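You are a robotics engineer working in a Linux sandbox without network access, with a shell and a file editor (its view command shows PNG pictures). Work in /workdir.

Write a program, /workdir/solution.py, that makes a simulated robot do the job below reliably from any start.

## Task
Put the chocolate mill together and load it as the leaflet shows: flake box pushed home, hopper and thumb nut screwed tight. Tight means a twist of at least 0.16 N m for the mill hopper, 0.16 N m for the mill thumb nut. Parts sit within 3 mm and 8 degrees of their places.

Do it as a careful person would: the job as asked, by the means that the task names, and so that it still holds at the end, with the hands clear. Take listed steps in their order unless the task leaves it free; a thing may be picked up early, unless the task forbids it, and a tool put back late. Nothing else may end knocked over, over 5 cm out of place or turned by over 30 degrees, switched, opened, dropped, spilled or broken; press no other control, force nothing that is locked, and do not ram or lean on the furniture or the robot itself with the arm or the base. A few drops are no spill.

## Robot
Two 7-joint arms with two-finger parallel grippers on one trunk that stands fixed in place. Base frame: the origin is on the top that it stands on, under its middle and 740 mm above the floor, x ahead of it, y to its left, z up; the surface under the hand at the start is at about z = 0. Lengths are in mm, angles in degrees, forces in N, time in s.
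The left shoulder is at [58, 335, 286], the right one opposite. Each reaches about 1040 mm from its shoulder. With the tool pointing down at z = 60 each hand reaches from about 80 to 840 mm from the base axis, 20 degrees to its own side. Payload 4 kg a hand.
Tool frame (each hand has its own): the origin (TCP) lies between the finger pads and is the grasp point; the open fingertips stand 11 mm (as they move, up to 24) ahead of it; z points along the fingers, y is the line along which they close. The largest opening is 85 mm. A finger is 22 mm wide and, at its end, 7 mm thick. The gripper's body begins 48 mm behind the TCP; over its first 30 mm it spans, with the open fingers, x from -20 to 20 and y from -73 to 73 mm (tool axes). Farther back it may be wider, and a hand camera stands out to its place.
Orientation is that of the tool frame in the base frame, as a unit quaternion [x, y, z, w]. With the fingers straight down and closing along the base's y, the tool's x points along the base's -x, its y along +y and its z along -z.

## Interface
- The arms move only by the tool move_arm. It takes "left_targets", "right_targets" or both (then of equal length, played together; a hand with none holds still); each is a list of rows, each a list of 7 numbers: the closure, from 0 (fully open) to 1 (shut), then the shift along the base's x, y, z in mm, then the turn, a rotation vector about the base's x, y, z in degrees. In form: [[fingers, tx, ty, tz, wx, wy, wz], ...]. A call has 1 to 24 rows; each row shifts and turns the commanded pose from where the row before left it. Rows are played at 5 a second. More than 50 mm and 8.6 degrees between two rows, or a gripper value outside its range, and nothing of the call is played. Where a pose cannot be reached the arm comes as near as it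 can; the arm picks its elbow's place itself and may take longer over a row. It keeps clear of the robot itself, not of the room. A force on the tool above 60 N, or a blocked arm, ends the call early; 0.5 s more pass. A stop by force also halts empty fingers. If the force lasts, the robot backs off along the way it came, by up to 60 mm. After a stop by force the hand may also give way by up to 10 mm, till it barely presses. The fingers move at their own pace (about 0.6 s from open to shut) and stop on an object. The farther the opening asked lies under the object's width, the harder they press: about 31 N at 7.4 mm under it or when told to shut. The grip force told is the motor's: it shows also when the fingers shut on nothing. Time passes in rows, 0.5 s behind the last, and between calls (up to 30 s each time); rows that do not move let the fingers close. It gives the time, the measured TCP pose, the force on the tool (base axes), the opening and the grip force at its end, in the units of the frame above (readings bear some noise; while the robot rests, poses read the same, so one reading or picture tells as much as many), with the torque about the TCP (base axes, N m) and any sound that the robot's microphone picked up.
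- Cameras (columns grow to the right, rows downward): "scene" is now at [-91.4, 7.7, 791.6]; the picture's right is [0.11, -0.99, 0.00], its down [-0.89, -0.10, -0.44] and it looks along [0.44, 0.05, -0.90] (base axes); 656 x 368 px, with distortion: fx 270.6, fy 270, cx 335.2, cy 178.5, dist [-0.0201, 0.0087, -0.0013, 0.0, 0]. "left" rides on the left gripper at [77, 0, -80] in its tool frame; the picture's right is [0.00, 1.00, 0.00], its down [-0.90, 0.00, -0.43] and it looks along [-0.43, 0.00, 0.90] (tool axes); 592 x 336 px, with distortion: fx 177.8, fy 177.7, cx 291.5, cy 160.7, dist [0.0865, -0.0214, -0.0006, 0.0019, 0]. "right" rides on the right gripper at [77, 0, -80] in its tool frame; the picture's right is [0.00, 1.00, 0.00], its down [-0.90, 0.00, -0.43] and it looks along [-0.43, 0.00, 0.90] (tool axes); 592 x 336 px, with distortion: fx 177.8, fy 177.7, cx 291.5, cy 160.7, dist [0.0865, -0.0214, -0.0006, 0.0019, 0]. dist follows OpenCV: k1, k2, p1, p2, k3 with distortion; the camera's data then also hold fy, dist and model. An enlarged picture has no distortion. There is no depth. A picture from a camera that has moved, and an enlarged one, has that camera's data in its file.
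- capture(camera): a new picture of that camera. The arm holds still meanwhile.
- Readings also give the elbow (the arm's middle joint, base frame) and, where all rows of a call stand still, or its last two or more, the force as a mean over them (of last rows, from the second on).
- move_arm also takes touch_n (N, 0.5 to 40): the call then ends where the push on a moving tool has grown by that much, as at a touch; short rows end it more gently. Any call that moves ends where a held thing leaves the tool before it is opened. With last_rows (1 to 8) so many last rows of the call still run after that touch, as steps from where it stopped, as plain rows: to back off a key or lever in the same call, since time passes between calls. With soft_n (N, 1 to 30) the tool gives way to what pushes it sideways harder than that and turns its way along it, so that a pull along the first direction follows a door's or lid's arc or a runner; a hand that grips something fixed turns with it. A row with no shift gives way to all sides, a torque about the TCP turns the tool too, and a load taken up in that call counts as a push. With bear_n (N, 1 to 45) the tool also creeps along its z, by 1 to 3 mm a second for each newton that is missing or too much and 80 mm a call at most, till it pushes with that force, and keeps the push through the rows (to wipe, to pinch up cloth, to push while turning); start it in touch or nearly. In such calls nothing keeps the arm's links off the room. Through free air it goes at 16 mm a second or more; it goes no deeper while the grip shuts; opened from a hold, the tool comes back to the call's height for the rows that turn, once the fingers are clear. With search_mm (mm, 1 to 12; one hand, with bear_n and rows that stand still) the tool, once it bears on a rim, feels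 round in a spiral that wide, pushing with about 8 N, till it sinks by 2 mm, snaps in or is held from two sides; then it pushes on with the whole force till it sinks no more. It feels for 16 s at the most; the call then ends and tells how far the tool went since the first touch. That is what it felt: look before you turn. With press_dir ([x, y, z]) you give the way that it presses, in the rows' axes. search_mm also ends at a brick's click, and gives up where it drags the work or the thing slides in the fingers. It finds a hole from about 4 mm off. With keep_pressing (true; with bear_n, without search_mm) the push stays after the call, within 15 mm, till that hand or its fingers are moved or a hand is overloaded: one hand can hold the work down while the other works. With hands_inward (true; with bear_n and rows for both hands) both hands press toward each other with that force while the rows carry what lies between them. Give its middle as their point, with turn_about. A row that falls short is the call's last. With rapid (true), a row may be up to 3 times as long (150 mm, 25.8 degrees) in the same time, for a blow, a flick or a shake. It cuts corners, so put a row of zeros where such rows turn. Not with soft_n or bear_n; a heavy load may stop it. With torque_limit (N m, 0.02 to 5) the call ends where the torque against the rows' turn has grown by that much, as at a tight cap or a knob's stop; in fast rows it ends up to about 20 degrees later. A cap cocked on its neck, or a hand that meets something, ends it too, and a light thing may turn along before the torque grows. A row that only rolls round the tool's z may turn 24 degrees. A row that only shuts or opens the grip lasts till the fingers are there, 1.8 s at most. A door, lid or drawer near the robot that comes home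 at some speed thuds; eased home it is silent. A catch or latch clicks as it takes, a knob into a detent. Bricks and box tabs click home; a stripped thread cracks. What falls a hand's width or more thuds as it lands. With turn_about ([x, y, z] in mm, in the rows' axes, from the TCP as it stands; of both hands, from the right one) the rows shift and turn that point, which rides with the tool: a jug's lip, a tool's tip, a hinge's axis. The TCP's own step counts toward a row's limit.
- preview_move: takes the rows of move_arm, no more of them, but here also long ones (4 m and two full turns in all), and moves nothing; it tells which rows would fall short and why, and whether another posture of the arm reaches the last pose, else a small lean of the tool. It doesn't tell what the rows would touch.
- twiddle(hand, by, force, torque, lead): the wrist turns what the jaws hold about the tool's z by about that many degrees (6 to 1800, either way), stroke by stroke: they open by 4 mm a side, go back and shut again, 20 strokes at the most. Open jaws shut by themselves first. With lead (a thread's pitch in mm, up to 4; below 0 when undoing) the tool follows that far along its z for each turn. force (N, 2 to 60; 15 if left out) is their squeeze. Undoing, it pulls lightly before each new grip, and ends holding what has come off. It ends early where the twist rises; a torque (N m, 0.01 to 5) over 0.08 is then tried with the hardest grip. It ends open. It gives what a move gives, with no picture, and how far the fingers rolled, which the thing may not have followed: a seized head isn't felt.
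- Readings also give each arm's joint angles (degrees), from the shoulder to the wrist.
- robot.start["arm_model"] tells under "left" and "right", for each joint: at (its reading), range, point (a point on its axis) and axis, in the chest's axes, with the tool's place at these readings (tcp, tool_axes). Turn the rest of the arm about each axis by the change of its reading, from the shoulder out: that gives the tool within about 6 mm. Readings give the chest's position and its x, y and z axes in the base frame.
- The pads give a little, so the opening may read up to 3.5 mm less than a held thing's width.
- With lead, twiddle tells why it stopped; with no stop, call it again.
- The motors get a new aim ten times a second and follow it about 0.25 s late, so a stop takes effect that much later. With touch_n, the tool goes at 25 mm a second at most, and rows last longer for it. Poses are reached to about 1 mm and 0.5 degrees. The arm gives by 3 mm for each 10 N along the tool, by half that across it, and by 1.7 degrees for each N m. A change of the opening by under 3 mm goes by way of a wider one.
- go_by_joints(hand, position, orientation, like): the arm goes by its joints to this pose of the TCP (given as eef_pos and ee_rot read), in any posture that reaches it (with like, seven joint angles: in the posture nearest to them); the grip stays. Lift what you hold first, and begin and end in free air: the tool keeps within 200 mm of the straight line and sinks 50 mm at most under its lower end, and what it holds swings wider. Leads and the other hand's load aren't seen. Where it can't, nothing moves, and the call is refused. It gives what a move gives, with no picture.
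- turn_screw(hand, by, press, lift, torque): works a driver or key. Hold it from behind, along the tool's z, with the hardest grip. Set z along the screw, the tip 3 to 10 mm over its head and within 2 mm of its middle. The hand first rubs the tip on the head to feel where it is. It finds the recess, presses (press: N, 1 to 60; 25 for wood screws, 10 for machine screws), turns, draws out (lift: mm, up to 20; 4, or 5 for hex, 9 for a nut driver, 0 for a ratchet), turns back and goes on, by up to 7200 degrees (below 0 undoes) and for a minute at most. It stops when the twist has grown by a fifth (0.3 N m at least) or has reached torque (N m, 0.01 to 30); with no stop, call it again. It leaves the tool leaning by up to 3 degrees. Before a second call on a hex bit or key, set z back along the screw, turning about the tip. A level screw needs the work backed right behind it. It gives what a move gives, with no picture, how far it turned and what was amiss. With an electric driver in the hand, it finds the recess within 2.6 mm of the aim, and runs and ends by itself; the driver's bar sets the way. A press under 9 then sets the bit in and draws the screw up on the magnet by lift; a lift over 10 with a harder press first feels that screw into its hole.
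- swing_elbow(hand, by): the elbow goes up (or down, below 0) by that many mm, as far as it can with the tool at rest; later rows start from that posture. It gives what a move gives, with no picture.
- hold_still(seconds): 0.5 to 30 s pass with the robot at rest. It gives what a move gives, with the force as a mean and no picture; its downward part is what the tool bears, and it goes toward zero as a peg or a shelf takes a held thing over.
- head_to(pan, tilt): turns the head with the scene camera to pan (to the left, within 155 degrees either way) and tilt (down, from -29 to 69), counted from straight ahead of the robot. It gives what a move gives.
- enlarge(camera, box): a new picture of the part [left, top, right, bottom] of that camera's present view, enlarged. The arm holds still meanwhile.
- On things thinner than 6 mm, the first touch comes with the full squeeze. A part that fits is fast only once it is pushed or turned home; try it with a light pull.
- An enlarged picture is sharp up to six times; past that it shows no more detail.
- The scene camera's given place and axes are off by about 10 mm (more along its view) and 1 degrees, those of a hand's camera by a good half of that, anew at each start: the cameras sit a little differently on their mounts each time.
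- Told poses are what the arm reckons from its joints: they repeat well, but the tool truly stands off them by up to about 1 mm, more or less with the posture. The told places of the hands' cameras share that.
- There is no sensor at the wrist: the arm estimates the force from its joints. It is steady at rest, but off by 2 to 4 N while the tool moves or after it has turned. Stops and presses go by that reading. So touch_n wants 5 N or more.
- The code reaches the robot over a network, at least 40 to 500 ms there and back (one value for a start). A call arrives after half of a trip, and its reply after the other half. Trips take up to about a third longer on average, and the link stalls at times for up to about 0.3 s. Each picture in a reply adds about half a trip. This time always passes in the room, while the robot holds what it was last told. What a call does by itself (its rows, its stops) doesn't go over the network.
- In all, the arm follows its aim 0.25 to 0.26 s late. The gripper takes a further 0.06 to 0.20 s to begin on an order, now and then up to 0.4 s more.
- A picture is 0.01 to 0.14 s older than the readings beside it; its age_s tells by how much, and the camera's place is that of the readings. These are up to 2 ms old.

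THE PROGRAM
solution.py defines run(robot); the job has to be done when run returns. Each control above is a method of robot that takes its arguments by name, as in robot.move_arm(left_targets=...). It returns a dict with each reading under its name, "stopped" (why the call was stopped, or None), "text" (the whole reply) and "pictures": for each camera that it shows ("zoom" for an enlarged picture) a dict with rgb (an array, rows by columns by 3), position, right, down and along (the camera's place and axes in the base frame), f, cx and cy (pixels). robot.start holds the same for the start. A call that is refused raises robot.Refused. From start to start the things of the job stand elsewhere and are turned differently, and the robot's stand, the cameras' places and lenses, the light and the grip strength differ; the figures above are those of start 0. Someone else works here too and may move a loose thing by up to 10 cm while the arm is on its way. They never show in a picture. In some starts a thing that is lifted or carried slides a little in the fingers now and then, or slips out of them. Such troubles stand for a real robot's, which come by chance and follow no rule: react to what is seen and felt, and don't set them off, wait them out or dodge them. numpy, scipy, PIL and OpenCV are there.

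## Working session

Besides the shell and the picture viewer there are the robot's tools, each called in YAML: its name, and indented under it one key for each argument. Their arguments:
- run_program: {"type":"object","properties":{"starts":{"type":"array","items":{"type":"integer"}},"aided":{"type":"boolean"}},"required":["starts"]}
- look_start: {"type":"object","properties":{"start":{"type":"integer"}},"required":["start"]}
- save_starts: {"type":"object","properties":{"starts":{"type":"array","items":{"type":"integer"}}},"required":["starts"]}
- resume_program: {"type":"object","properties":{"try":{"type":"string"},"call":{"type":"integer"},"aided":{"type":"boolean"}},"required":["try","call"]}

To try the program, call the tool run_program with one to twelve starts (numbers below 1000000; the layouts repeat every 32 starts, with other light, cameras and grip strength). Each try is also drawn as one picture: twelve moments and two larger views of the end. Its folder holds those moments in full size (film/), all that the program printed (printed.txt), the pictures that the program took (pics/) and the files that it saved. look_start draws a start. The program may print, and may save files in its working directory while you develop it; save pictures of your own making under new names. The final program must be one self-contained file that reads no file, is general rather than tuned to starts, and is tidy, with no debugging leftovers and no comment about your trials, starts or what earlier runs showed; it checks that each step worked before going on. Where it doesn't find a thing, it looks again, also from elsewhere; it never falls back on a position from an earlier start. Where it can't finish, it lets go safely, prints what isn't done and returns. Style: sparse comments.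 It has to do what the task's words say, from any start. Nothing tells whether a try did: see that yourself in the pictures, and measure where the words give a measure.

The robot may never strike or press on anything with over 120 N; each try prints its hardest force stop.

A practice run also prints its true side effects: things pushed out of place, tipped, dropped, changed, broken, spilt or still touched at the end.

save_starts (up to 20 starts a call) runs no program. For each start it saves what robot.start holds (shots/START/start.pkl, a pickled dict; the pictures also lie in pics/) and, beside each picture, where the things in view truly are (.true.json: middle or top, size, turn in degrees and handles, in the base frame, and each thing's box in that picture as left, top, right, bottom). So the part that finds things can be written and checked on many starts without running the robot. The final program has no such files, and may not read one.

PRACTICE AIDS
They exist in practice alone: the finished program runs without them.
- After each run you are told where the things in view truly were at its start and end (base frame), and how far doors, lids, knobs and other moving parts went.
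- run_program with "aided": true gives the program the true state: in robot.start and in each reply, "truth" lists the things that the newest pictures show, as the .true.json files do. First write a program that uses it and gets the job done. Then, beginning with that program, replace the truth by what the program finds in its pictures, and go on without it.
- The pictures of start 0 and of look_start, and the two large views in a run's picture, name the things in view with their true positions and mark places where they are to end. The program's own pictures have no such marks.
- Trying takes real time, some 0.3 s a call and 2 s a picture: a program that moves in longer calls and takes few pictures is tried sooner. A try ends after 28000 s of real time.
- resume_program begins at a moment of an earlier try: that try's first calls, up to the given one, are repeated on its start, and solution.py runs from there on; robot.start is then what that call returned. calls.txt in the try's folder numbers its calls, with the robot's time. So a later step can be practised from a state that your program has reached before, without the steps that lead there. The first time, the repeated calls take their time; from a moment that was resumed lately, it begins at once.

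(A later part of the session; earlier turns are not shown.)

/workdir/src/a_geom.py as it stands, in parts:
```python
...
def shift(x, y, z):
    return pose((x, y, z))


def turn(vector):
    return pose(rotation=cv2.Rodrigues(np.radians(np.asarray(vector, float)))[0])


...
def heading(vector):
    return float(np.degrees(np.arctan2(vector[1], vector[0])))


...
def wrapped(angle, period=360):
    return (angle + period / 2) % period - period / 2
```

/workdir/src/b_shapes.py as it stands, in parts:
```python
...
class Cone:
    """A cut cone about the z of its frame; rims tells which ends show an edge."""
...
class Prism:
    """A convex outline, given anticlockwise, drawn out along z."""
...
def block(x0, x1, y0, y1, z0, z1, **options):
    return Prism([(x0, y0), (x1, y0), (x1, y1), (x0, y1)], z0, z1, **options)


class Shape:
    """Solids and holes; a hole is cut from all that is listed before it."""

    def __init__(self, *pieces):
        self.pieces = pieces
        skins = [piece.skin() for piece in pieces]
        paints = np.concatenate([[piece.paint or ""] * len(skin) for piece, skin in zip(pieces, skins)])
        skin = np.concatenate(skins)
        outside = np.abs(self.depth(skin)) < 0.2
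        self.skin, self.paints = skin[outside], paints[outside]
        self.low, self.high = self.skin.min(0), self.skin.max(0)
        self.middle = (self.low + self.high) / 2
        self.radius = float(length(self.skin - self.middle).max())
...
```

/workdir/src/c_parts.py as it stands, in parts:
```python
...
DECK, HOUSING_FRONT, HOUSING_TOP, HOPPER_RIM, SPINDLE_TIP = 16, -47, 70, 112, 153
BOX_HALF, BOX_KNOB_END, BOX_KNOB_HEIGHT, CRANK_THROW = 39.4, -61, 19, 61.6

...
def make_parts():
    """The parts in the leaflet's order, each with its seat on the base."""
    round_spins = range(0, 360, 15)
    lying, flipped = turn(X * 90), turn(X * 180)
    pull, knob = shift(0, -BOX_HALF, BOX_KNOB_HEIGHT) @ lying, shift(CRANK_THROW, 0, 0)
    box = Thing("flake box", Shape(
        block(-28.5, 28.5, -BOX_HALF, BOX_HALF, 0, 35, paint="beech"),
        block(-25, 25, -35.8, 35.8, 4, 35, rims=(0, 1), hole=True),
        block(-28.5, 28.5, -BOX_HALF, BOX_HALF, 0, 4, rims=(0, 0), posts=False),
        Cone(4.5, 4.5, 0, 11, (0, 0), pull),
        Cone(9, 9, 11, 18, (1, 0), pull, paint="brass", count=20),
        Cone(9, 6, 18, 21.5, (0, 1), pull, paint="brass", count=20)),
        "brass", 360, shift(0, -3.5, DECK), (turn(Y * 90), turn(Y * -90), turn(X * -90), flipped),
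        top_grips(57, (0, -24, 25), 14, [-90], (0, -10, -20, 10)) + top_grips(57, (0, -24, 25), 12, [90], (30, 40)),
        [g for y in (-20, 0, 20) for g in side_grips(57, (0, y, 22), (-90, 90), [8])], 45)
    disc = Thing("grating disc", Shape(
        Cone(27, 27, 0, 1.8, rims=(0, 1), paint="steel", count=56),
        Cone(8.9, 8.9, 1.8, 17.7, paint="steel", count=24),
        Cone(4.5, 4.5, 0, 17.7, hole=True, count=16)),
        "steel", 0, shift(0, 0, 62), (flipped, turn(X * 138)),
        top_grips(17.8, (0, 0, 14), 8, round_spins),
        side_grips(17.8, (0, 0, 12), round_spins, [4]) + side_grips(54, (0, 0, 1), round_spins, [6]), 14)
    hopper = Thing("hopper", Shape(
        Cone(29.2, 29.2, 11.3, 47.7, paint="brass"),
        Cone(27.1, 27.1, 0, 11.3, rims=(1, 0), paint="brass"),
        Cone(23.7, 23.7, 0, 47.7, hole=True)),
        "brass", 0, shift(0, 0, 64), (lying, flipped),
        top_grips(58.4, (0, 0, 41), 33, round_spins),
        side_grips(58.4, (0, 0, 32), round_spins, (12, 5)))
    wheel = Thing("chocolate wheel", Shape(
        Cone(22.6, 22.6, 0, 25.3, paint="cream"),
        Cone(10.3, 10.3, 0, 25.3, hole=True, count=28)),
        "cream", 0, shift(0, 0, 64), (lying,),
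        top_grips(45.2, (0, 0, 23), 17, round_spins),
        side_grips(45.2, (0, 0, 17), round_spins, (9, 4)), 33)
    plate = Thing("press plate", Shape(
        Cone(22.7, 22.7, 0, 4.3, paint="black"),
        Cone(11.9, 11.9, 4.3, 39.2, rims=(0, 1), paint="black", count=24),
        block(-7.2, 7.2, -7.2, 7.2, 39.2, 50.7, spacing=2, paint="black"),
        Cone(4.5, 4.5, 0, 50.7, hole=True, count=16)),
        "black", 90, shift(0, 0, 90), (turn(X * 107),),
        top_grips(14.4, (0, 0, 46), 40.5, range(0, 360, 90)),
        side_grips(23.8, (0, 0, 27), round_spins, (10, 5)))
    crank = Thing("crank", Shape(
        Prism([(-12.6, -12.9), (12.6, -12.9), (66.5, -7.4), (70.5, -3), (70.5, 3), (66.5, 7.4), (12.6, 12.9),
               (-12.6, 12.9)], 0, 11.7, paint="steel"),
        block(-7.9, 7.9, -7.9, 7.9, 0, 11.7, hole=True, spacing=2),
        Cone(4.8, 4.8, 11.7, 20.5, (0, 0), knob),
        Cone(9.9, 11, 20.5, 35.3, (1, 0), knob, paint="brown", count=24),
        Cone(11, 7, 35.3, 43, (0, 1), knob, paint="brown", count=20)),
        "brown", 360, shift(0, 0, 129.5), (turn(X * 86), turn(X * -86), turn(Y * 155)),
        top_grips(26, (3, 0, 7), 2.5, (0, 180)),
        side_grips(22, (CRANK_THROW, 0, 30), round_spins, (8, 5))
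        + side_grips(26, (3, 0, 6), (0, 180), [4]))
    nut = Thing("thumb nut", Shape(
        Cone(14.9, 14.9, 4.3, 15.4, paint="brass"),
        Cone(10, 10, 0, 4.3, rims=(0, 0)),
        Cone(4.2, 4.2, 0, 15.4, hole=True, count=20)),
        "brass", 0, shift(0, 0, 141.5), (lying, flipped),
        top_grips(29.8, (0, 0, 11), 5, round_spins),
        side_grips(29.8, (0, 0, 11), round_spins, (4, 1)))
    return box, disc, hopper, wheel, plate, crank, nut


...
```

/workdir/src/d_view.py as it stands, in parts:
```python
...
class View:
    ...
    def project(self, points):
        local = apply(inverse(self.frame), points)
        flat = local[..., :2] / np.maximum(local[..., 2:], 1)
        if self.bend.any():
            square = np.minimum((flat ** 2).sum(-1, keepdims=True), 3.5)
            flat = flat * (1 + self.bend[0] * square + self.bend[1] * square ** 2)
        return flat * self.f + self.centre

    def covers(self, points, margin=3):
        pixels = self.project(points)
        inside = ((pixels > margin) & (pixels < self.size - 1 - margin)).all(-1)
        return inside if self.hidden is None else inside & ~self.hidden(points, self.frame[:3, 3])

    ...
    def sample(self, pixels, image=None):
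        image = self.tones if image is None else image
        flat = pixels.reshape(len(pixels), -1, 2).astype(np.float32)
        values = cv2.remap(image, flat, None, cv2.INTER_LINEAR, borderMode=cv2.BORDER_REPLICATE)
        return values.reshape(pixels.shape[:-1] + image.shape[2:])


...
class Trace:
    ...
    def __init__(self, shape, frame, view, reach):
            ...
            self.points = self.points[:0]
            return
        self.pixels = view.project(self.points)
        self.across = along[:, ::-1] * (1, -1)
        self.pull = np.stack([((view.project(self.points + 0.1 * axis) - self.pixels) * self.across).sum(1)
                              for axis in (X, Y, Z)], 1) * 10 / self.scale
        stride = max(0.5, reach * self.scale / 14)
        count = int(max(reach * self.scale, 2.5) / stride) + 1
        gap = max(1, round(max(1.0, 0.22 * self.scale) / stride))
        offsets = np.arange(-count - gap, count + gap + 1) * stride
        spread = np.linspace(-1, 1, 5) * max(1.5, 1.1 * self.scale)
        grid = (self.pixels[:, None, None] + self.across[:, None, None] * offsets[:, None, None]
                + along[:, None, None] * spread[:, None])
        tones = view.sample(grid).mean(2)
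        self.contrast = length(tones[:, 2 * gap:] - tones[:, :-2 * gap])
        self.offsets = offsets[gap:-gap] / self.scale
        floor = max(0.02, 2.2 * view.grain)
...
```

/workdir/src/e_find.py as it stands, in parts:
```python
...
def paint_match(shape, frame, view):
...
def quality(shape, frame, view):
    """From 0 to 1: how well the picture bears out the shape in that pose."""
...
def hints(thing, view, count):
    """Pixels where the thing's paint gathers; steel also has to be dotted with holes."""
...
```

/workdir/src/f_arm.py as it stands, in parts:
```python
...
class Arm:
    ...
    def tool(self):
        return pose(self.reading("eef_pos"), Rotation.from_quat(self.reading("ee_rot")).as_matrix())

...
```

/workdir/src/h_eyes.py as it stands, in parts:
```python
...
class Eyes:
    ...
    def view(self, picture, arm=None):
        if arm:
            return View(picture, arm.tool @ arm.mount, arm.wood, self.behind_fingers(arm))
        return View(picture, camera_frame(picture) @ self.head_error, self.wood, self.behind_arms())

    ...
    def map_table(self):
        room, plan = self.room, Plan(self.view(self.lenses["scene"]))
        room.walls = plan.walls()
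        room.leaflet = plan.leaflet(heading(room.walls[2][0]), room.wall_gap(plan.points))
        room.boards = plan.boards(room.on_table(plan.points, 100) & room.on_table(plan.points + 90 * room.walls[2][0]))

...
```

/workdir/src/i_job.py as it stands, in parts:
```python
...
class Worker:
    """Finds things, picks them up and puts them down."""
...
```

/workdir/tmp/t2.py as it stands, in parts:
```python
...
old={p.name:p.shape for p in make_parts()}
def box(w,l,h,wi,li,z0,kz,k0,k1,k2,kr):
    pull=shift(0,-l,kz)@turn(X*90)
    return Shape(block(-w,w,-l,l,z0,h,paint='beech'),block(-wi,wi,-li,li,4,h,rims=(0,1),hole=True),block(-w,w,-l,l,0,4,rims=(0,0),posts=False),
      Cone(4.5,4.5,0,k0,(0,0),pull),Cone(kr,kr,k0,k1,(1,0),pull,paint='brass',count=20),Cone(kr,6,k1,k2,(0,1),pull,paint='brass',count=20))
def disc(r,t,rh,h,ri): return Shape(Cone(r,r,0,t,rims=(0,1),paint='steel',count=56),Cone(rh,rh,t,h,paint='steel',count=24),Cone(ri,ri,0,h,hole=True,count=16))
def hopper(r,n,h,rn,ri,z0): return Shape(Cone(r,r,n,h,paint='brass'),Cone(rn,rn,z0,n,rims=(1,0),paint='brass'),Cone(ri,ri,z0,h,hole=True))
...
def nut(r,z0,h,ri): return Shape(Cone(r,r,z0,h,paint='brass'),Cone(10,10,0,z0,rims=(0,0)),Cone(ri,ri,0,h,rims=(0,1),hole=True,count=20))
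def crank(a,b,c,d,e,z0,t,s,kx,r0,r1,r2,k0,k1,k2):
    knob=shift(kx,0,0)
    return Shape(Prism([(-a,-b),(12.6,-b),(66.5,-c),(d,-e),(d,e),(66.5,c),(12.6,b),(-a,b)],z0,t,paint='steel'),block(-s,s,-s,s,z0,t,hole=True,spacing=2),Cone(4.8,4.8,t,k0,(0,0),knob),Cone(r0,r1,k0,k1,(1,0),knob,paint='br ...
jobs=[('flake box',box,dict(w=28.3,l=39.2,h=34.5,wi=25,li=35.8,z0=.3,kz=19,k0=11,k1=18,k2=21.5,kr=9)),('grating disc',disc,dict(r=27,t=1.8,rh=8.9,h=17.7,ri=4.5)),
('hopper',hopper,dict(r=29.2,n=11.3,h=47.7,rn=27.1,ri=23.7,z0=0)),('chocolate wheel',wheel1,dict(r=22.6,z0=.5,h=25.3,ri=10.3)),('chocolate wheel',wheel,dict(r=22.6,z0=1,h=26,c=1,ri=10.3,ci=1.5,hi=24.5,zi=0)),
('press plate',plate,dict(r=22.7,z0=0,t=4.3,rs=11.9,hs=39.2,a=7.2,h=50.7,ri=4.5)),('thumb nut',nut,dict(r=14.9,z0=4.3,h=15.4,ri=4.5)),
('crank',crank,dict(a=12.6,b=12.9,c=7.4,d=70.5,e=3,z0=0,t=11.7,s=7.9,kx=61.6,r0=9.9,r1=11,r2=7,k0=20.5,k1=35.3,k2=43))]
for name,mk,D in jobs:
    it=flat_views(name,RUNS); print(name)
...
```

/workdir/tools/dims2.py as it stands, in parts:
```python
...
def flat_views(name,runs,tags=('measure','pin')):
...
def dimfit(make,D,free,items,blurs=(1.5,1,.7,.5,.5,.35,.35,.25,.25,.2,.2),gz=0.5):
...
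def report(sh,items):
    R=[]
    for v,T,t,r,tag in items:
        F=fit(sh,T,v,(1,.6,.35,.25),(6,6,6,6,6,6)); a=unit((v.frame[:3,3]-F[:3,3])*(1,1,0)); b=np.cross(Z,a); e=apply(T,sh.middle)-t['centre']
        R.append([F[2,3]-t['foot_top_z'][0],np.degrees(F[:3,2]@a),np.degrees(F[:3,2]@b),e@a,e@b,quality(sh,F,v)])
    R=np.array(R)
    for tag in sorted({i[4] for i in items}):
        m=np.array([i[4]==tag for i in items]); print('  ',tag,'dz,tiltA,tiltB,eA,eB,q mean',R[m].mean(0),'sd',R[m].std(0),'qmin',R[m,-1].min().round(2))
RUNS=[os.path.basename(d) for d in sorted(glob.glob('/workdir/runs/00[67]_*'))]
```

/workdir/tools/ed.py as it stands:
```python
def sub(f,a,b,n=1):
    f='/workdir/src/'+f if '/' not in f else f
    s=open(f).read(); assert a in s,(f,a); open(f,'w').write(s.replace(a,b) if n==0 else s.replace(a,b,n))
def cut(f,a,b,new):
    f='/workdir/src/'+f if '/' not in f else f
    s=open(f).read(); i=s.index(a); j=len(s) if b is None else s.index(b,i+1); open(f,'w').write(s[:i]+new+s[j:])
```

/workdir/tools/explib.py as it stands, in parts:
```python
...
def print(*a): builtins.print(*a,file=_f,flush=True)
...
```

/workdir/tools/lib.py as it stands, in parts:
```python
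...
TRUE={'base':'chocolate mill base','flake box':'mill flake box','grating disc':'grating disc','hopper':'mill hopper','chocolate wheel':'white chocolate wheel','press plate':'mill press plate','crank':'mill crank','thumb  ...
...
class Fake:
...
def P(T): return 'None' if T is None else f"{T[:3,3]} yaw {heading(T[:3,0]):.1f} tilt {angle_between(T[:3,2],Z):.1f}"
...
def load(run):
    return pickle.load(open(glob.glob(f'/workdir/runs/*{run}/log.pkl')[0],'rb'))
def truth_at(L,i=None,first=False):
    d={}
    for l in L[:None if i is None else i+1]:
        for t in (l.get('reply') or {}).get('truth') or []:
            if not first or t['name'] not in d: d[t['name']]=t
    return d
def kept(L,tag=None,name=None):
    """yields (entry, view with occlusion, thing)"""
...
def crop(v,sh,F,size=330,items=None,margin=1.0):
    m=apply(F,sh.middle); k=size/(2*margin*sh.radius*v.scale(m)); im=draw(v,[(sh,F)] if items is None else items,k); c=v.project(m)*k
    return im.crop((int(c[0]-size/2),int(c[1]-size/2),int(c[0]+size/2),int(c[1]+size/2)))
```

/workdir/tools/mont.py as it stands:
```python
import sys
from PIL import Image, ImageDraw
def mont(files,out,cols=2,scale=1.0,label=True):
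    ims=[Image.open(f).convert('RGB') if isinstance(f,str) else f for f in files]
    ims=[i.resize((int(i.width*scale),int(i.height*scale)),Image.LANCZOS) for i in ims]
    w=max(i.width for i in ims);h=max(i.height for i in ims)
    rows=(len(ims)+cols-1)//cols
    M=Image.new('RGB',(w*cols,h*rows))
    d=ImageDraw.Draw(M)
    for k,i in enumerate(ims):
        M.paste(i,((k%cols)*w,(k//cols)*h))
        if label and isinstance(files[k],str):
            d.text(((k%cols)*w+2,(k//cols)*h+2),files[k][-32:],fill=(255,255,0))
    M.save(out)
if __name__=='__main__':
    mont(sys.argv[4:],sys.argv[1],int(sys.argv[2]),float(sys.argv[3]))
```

View /workdir/tmp/a.png

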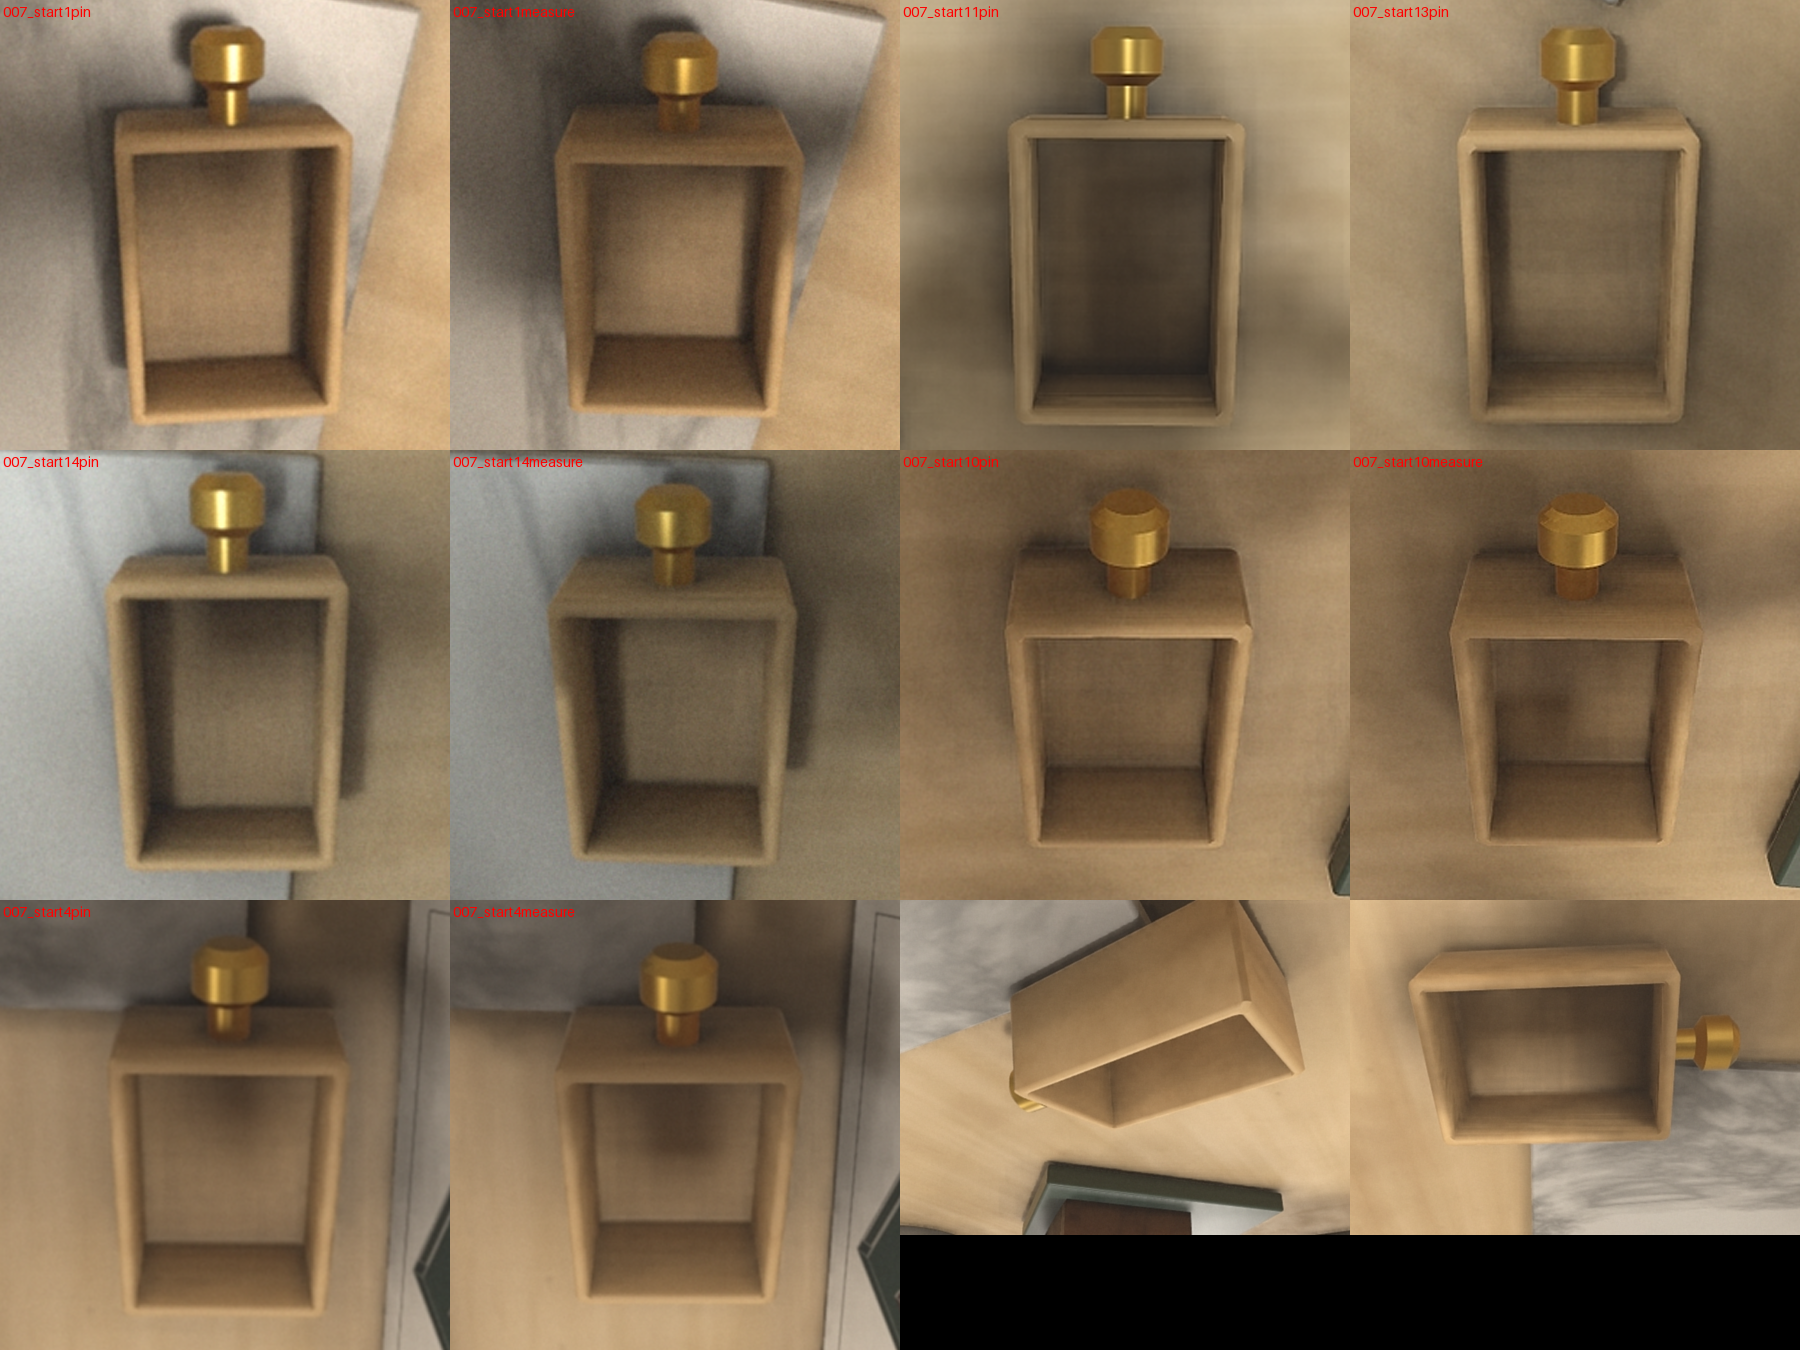

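```bash
cd /workdir && python3 - <<'E'
exec(open('/workdir/tools/ed.py').read())
sub('b_shapes.py','''    """Solids and holes; a hole is cut from all that is listed before it."""

    def __init__(self, *pieces):
        self.pieces = pieces''','''    """Solids and holes; a hole is cut from all that is listed before it. Edges are soft over so many mm."""

    def __init__(self, *pieces, soft=0.25):
        self.pieces, self.soft = pieces, soft''')
sub('d_view.py','0.22 * self.scale','shape.soft * self.scale')
E
python3 - <<'E'
s=open('/workdir/tmp/t2.py').read()
i=s.index('def box');j=s.index('def disc')
s=s[:i]+'''def box(w,l,h,wi,li,z0,kz,k0,k1,k2,kr,fl):
    pull=shift(0,-39,kz)@turn(X*90)
    return Shape(block(-w,w,-l,l,z0,h,paint='beech'),block(-wi,wi,-li,li,fl,h,rims=(FL,1),hole=True),block(-w,w,-l,l,0,fl,rims=(0,0),posts=False),
      Cone(4.8,4.8,0,k0,(0,0),pull),Cone(kr,kr,k0,k1,(1,0),pull,paint='brass',count=20),Cone(kr,6,k1,k2,(0,1),pull,paint='brass',count=20),soft=SOFT)
'''+s[j:s.index('for name,mk')].replace("def crank(","def crank0(")+'''
def crank(**k):
    sh=crank0(**k); return sh
'''
s=s.replace("('crank',crank,","('crank',crank0,")
s+='''
it0=[i for i in flat_views('flake box',RUNS) if i[1][2,2]>0.9 and abs(wrapped(heading(i[1][:3,0])-i[2]['yaw']))<5]
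for SOFT,FL in ((.25,0),(.5,0),(.8,0),(.8,1),(1.1,1)):
    it=[list(i) for i in it0]; D=dict(w=28.3,l=38.6,h=34,wi=24.5,li=35.3,z0=1,kz=19,k0=11,k1=18.5,k2=22,kr=9,fl=4); print(SOFT,FL)
    report(dimfit(box,D,[k for k in D if k not in('z0',)],it),it)
name,mk,D=jobs[-1]; it=flat_views(name,RUNS); D['r0']=10
sh=dimfit(mk,D,[k for k in D if k not in ('r1','r2','k1','k2')],it); report(old[name],it); report(sh,it)
name,mk,D=jobs[1]; it=flat_views(name,RUNS)
sh=dimfit(mk,D,['r','t','rh','ri'],it); report(sh,it)
'''
open('/workdir/tmp/t2.py','w').write(s)
E
python3 tmp/t2.py
```

```text
0.25 0
15 {'w': 28.15, 'l': 38.21, 'h': 36.0, 'wi': 24.12, 'li': 35.25, 'z0': 1.0, 'kz': 20.29, 'k0': 10.65, 'k1': 18.46, 'k2': 21.81, 'kr': 8.65, 'fl': 4.0} sure 0.67 dz -0.01
   measure dz,tiltA,tiltB,eA,eB,q mean [-0.24 -0.02  0.1   0.62  0.19  0.62] sd [0.31 0.24 0.34 0.53 0.34 0.07] qmin 0.53
   pin dz,tiltA,tiltB,eA,eB,q mean [ 0.63 -0.37  0.08  0.36  0.1   0.72] sd [0.74 0.51 0.67 0.72 0.61 0.03] qmin 0.66
0.5 0
15 {'w': 28.14, 'l': 38.26, 'h': 36.06, 'wi': 24.1, 'li': 35.22, 'z0': 1.0, 'kz': 20.38, 'k0': 10.65, 'k1': 18.45, 'k2': 21.79, 'kr': 8.65, 'fl': 4.0} sure 0.69 dz -0.01
   measure dz,tiltA,tiltB,eA,eB,q mean [-0.18 -0.1   0.01  0.66  0.18  0.68] sd [0.32 0.31 0.36 0.55 0.34 0.06] qmin 0.57
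   pin dz,tiltA,tiltB,eA,eB,q mean [ 0.52 -0.31  0.09  0.39  0.1   0.72] sd [0.72 0.5  0.68 0.7  0.61 0.03] qmin 0.67
0.8 0
15 {'w': 28.16, 'l': 38.33, 'h': 35.86, 'wi': 24.05, 'li': 35.27, 'z0': 1.0, 'kz': 20.12, 'k0': 10.74, 'k1': 18.55, 'k2': 21.86, 'kr': 8.66, 'fl': 4.0} sure 0.72 dz -0.01
   measure dz,tiltA,tiltB,eA,eB,q mean [-0.22 -0.02 -0.19  0.53  0.18  0.69] sd [0.32 0.3  0.31 0.54 0.36 0.05] qmin 0.6
   pin dz,tiltA,tiltB,eA,eB,q mean [ 0.42 -0.28  0.03  0.31  0.09  0.74] sd [0.68 0.47 0.65 0.65 0.61 0.04] qmin 0.67
0.8 1
15 {'w': 28.19, 'l': 38.37, 'h': 35.75, 'wi': 24.41, 'li': 35.26, 'z0': 1.0, 'kz': 20.03, 'k0': 10.75, 'k1': 18.58, 'k2': 21.88, 'kr': 8.67, 'fl': 9.43} sure 0.68 dz -0.01
   measure dz,tiltA,tiltB,eA,eB,q mean [-0.24 -0.14  0.03  0.48  0.17  0.65] sd [0.38 0.22 0.23 0.54 0.37 0.05] qmin 0.55
   pin dz,tiltA,tiltB,eA,eB,q mean [ 0.43 -0.38 -0.06  0.27  0.06  0.7 ] sd [0.67 0.47 0.92 0.62 0.62 0.04] qmin 0.64
1.1 1
15 {'w': 28.2, 'l': 38.57, 'h': 35.15, 'wi': 24.29, 'li': 35.3, 'z0': 1.0, 'kz': 19.34, 'k0': 10.99, 'k1': 18.87, 'k2': 22.02, 'kr': 8.67, 'fl': 12.93} sure 0.7 dz -0.01
   measure dz,tiltA,tiltB,eA,eB,q mean [-0.33  0.21 -0.1   0.1   0.17  0.65] sd [0.41 0.32 0.62 0.55 0.39 0.05] qmin 0.55
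   pin dz,tiltA,tiltB,eA,eB,q mean [ 0.24 -0.23  0.17  0.05  0.03  0.7 ] sd [0.56 0.44 0.76 0.49 0.65 0.04] qmin 0.65
12 {'a': 12.91, 'b': 12.9, 'c': 7.33, 'd': 67.67, 'e': 1.72, 'z0': 0.35, 't': 11.89, 's': 7.81, 'kx': 61.32, 'r0': 9.63, 'r1': 11.0, 'r2': 7.0, 'k0': 20.49, 'k1': 35.3, 'k2': 43.0} sure 0.76 dz 0.0
   measure dz,tiltA,tiltB,eA,eB,q mean [-0.25 -0.08  0.19 -0.44 -0.17  0.79] sd [0.44 0.29 0.37 0.96 0.71 0.05] qmin 0.72
   pin dz,tiltA,tiltB,eA,eB,q mean [-1.31  0.39  0.33 -0.23 -0.2   0.8 ] sd [0.84 0.55 0.27 1.02 0.84 0.05] qmin 0.71
   measure dz,tiltA,tiltB,eA,eB,q mean [ 0.1  -0.06  0.1  -0.45 -0.2   0.78] sd [0.4  0.23 0.27 0.84 0.65 0.05] qmin 0.71
   pin dz,tiltA,tiltB,eA,eB,q mean [-0.49  0.21  0.23 -0.21 -0.23  0.8 ] sd [0.68 0.48 0.16 0.87 0.7  0.06] qmin 0.71
20 {'r': 26.74, 't': 2.22, 'rh': 8.87, 'h': 17.7, 'ri': 4.57} sure 0.68 dz 0.0
   measure dz,tiltA,tiltB,eA,eB,q mean [ 0.39  0.02 -0.03 -0.05 -0.34  0.8 ] sd [0.54 0.19 0.1  0.7  0.24 0.03] qmin 0.74
   pin dz,tiltA,tiltB,eA,eB,q mean [-0.45  0.28 -0.2  -0.17 -0.28  0.78] sd [0.9  0.16 0.18 0.71 0.31 0.05] qmin 0.66
```

```bash
cd /workdir && python3 - <<'E'
exec(open('/workdir/tools/ed.py').read())
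cut('c_parts.py','        block(-28.5, 28.5, -BOX_HALF, BOX_HALF, 0, 35','        "brass", 360','''        block(-28.2, 28.2, -38.4, 38.4, 0, 35, paint="beech"),
        block(-24.1, 24.1, -35.3, 35.3, 4, 35, rims=(0, 1), hole=True),
        Cone(4.8, 4.8, 0, 10.8, (0, 0), pull),
        Cone(8.7, 8.7, 10.8, 18.6, (1, 0), pull, paint="brass", count=20),
        Cone(8.7, 6, 18.6, 21.9, (0, 1), pull, paint="brass", count=20), soft=0.8),
''')
sub('c_parts.py','= 39.4, -61, 19, 61.6','= 39, -61, 19.3, 61.3')
cut('c_parts.py','        Cone(27, 27, 0, 1.8','        "steel", 0','''        Cone(26.8, 26.8, 0, 2, rims=(0, 1), paint="steel", count=56),
        Cone(8.9, 8.9, 2, 17.4, paint="steel", count=24),
        Cone(4.55, 4.55, 0, 17.4, hole=True, count=16)),
''')
cut('c_parts.py','        Cone(29.2, 29.2','        "brass", 0','''        Cone(29.45, 29.45, 10.3, 47.5, paint="brass"),
        Cone(27.5, 27.5, 0.4, 10.3, rims=(1, 0), paint="brass"),
        Cone(23.95, 23.95, 0.4, 47.5, hole=True), soft=0.4),
''')
cut('c_parts.py','        Cone(22.6, 22.6','        "cream", 0','''        Cone(22.6, 22.6, 1.4, 25.35, paint="cream"),
        Cone(21.2, 22.6, 0, 1.4, rims=(0, 0)),
        Cone(10.4, 10.4, 0, 1.4, rims=(0, 0), hole=True),
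        Cone(10.4, 10.4, 1.4, 25.35, hole=True, count=28)),
''')
cut('c_parts.py','        Cone(22.7, 22.7','        "black", 90','''        Cone(22.75, 22.75, 0.2, 4.35, paint="black"),
        Cone(12, 12, 4.35, 39.5, rims=(0, 1), paint="black", count=24),
        block(-7.15, 7.15, -7.15, 7.15, 39.5, 50.75, spacing=2, paint="black"),
        Cone(4.45, 4.45, 0, 50.75, hole=True, count=16)),
''')
cut('c_parts.py','        Prism([(-12.6','        Cone(4.8, 4.8, 11.7','''        Prism([(-12.9, -12.9), (12.6, -12.9), (65, -7.5), (68, -3), (68, 3), (65, 7.5), (12.6, 12.9), (-12.9, 12.9)],
              0.2, 11.8, paint="steel"),
        block(-7.8, 7.8, -7.8, 7.8, 0.2, 11.8, hole=True, spacing=2),
''')
sub('c_parts.py','Cone(4.8, 4.8, 11.7','Cone(4.8, 4.8, 11.8');sub('c_parts.py','Cone(9.9, 11,','Cone(9.6, 11,')
cut('c_parts.py','        Cone(14.9, 14.9','        "brass", 0, shift(0, 0, 141','''        Cone(15, 15, 4.2, 15.15, paint="brass"),
        Cone(10, 10, 0, 4.2, rims=(0, 0)),
        Cone(4.35, 4.35, 0, 15.15, rims=(0, 1), hole=True, count=20)),
''')
sub('c_parts.py','_grips(58.4,','_grips(59,',0); sub('c_parts.py','_grips(29.8,','_grips(30,',0); sub('c_parts.py','_grips(23.8,','_grips(24,',0)
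E
cat > tmp/t3.py <<'E'
exec(open('tools/lib.py').read())
ims=[]
for r,name in (('007_start10','grating disc'),('007_start39','press plate')):
    L=load(r); t=truth_at(L)[TRUE[name]]; w=Worker(Fake(L[0]['reply'])); w.eyes.map_table(); th=[p for p in w.parts if p.name==name][0]
    for e in L:
        if e['kind']=='keep' and e['tag']=='calib': w.arms[e['side']=='right'].wood=e['wood']
        if e['kind']=='call':
            w.arms[0].readings.update(e['reply'])
            if e['name']=='enlarge' and e['n']>24 and min(a.tool[2,3] for a in w.arms)>500:
                arm={'left':w.arms[0],'right':w.arms[1]}.get(e['args']['camera']); v=w.eyes.view(e['reply']['pictures']['zoom'],arm); c=np.array(t['centre'])
                if arm and v.covers(c):
                    px=v.project(c); H=hints(th,v,40); im=Image.fromarray(v.rgb); d=ImageDraw.Draw(im)
                    for k,h in enumerate(H): d.text(h,str(k),fill=(255,0,0))
                    ims.append(im); print(r,e['n'],px,v.sample(px[None]+[[0,0],[6,0],[0,6]]))
for r,name in (('007_start3','hopper'),('006_start9','thumb nut')):
    for e,v,th in kept(load(r),None,name):
        F=e['found'][0] if e['tag']=='pin' else e['found']; print(r,e['tag'],P(F),quality(th.shape,F,v),paint_match(th.shape,F,v))
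        if e['tag']=='measure' and len(ims)<6: ims.append(crop(v,th.shape,F))
mont(ims[:6],'tmp/a.png',3)
E
python3 tmp/t3.py; grep -h -A3 'leads grating' runs/007_start10/out.txt | cut -c1-150
```

```text
007_start39 46 [344.33  97.53] [[-0.94 -0.21 -0.25]
 [-0.85 -0.17 -0.23]
 [-0.71 -0.26 -0.3 ]]
007_start39 48 [316.17 230.46] [[-0.92 -0.2  -0.24]
 [-0.94 -0.16 -0.22]
 [-0.79 -0.23 -0.27]]
007_start39 51 [382.83  24.86] [[-0.85 -0.21 -0.24]
 [-0.85 -0.14 -0.23]
 [-0.73 -0.23 -0.26]]
007_start3 pin [342.57 297.81  13.91] yaw 0.0 tilt 1.0 0.8034390521086753 0.8212889432907104
007_start3 pin [347.84 296.62   9.94] yaw 0.0 tilt 0.3 0.6204363424167757 0.583333432674408
007_start3 measure [347.59 296.65   8.  ] yaw 0.0 tilt 0.0 0.5051594868303817 0.4181877672672272
007_start3 pin [347.86 296.58   9.11] yaw -0.0 tilt 0.6 0.4113403127626549 0.3212158679962158
007_start3 measure [347.59 296.65   8.  ] yaw -0.0 tilt 0.0 0.5050311823576925 0.4181877672672272
007_start3 pin [347.86 296.58   9.11] yaw -0.0 tilt 0.6 0.4113403127626549 0.3212158679962158
006_start9 pin [ 315.34 -468.27    4.62] yaw 0.0 tilt 1.5 0.8913917204790607 1.0
006_start9 pin [ 306.09 -460.88    3.51] yaw -0.1 tilt 17.1 0.7910921217955031 0.834060788154602
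006_start9 measure [ 304.68 -460.28    3.14] yaw 0.4 tilt 18.9 0.6498291478291621 1.0
  50.4 leads grating disc [(0.35, [607.0, 485.0]), (0.33, [232.0, 405.0]), (0.33, [226.0, 407.0]), (0.28, [266.0, -34.0]), (0.26, [280.0, 395.0])]
  50.4 pin grating disc [609.16 470.76  22.69] yaw -83.3 tilt 135.8 0.55
  50.4 pin grating disc [213.07 416.21  22.26] yaw 21.7 tilt 137.5 0.44
  50.4 pin grating disc [249.76 -34.64  11.54] yaw -1.0 tilt 15.6 0.31
```

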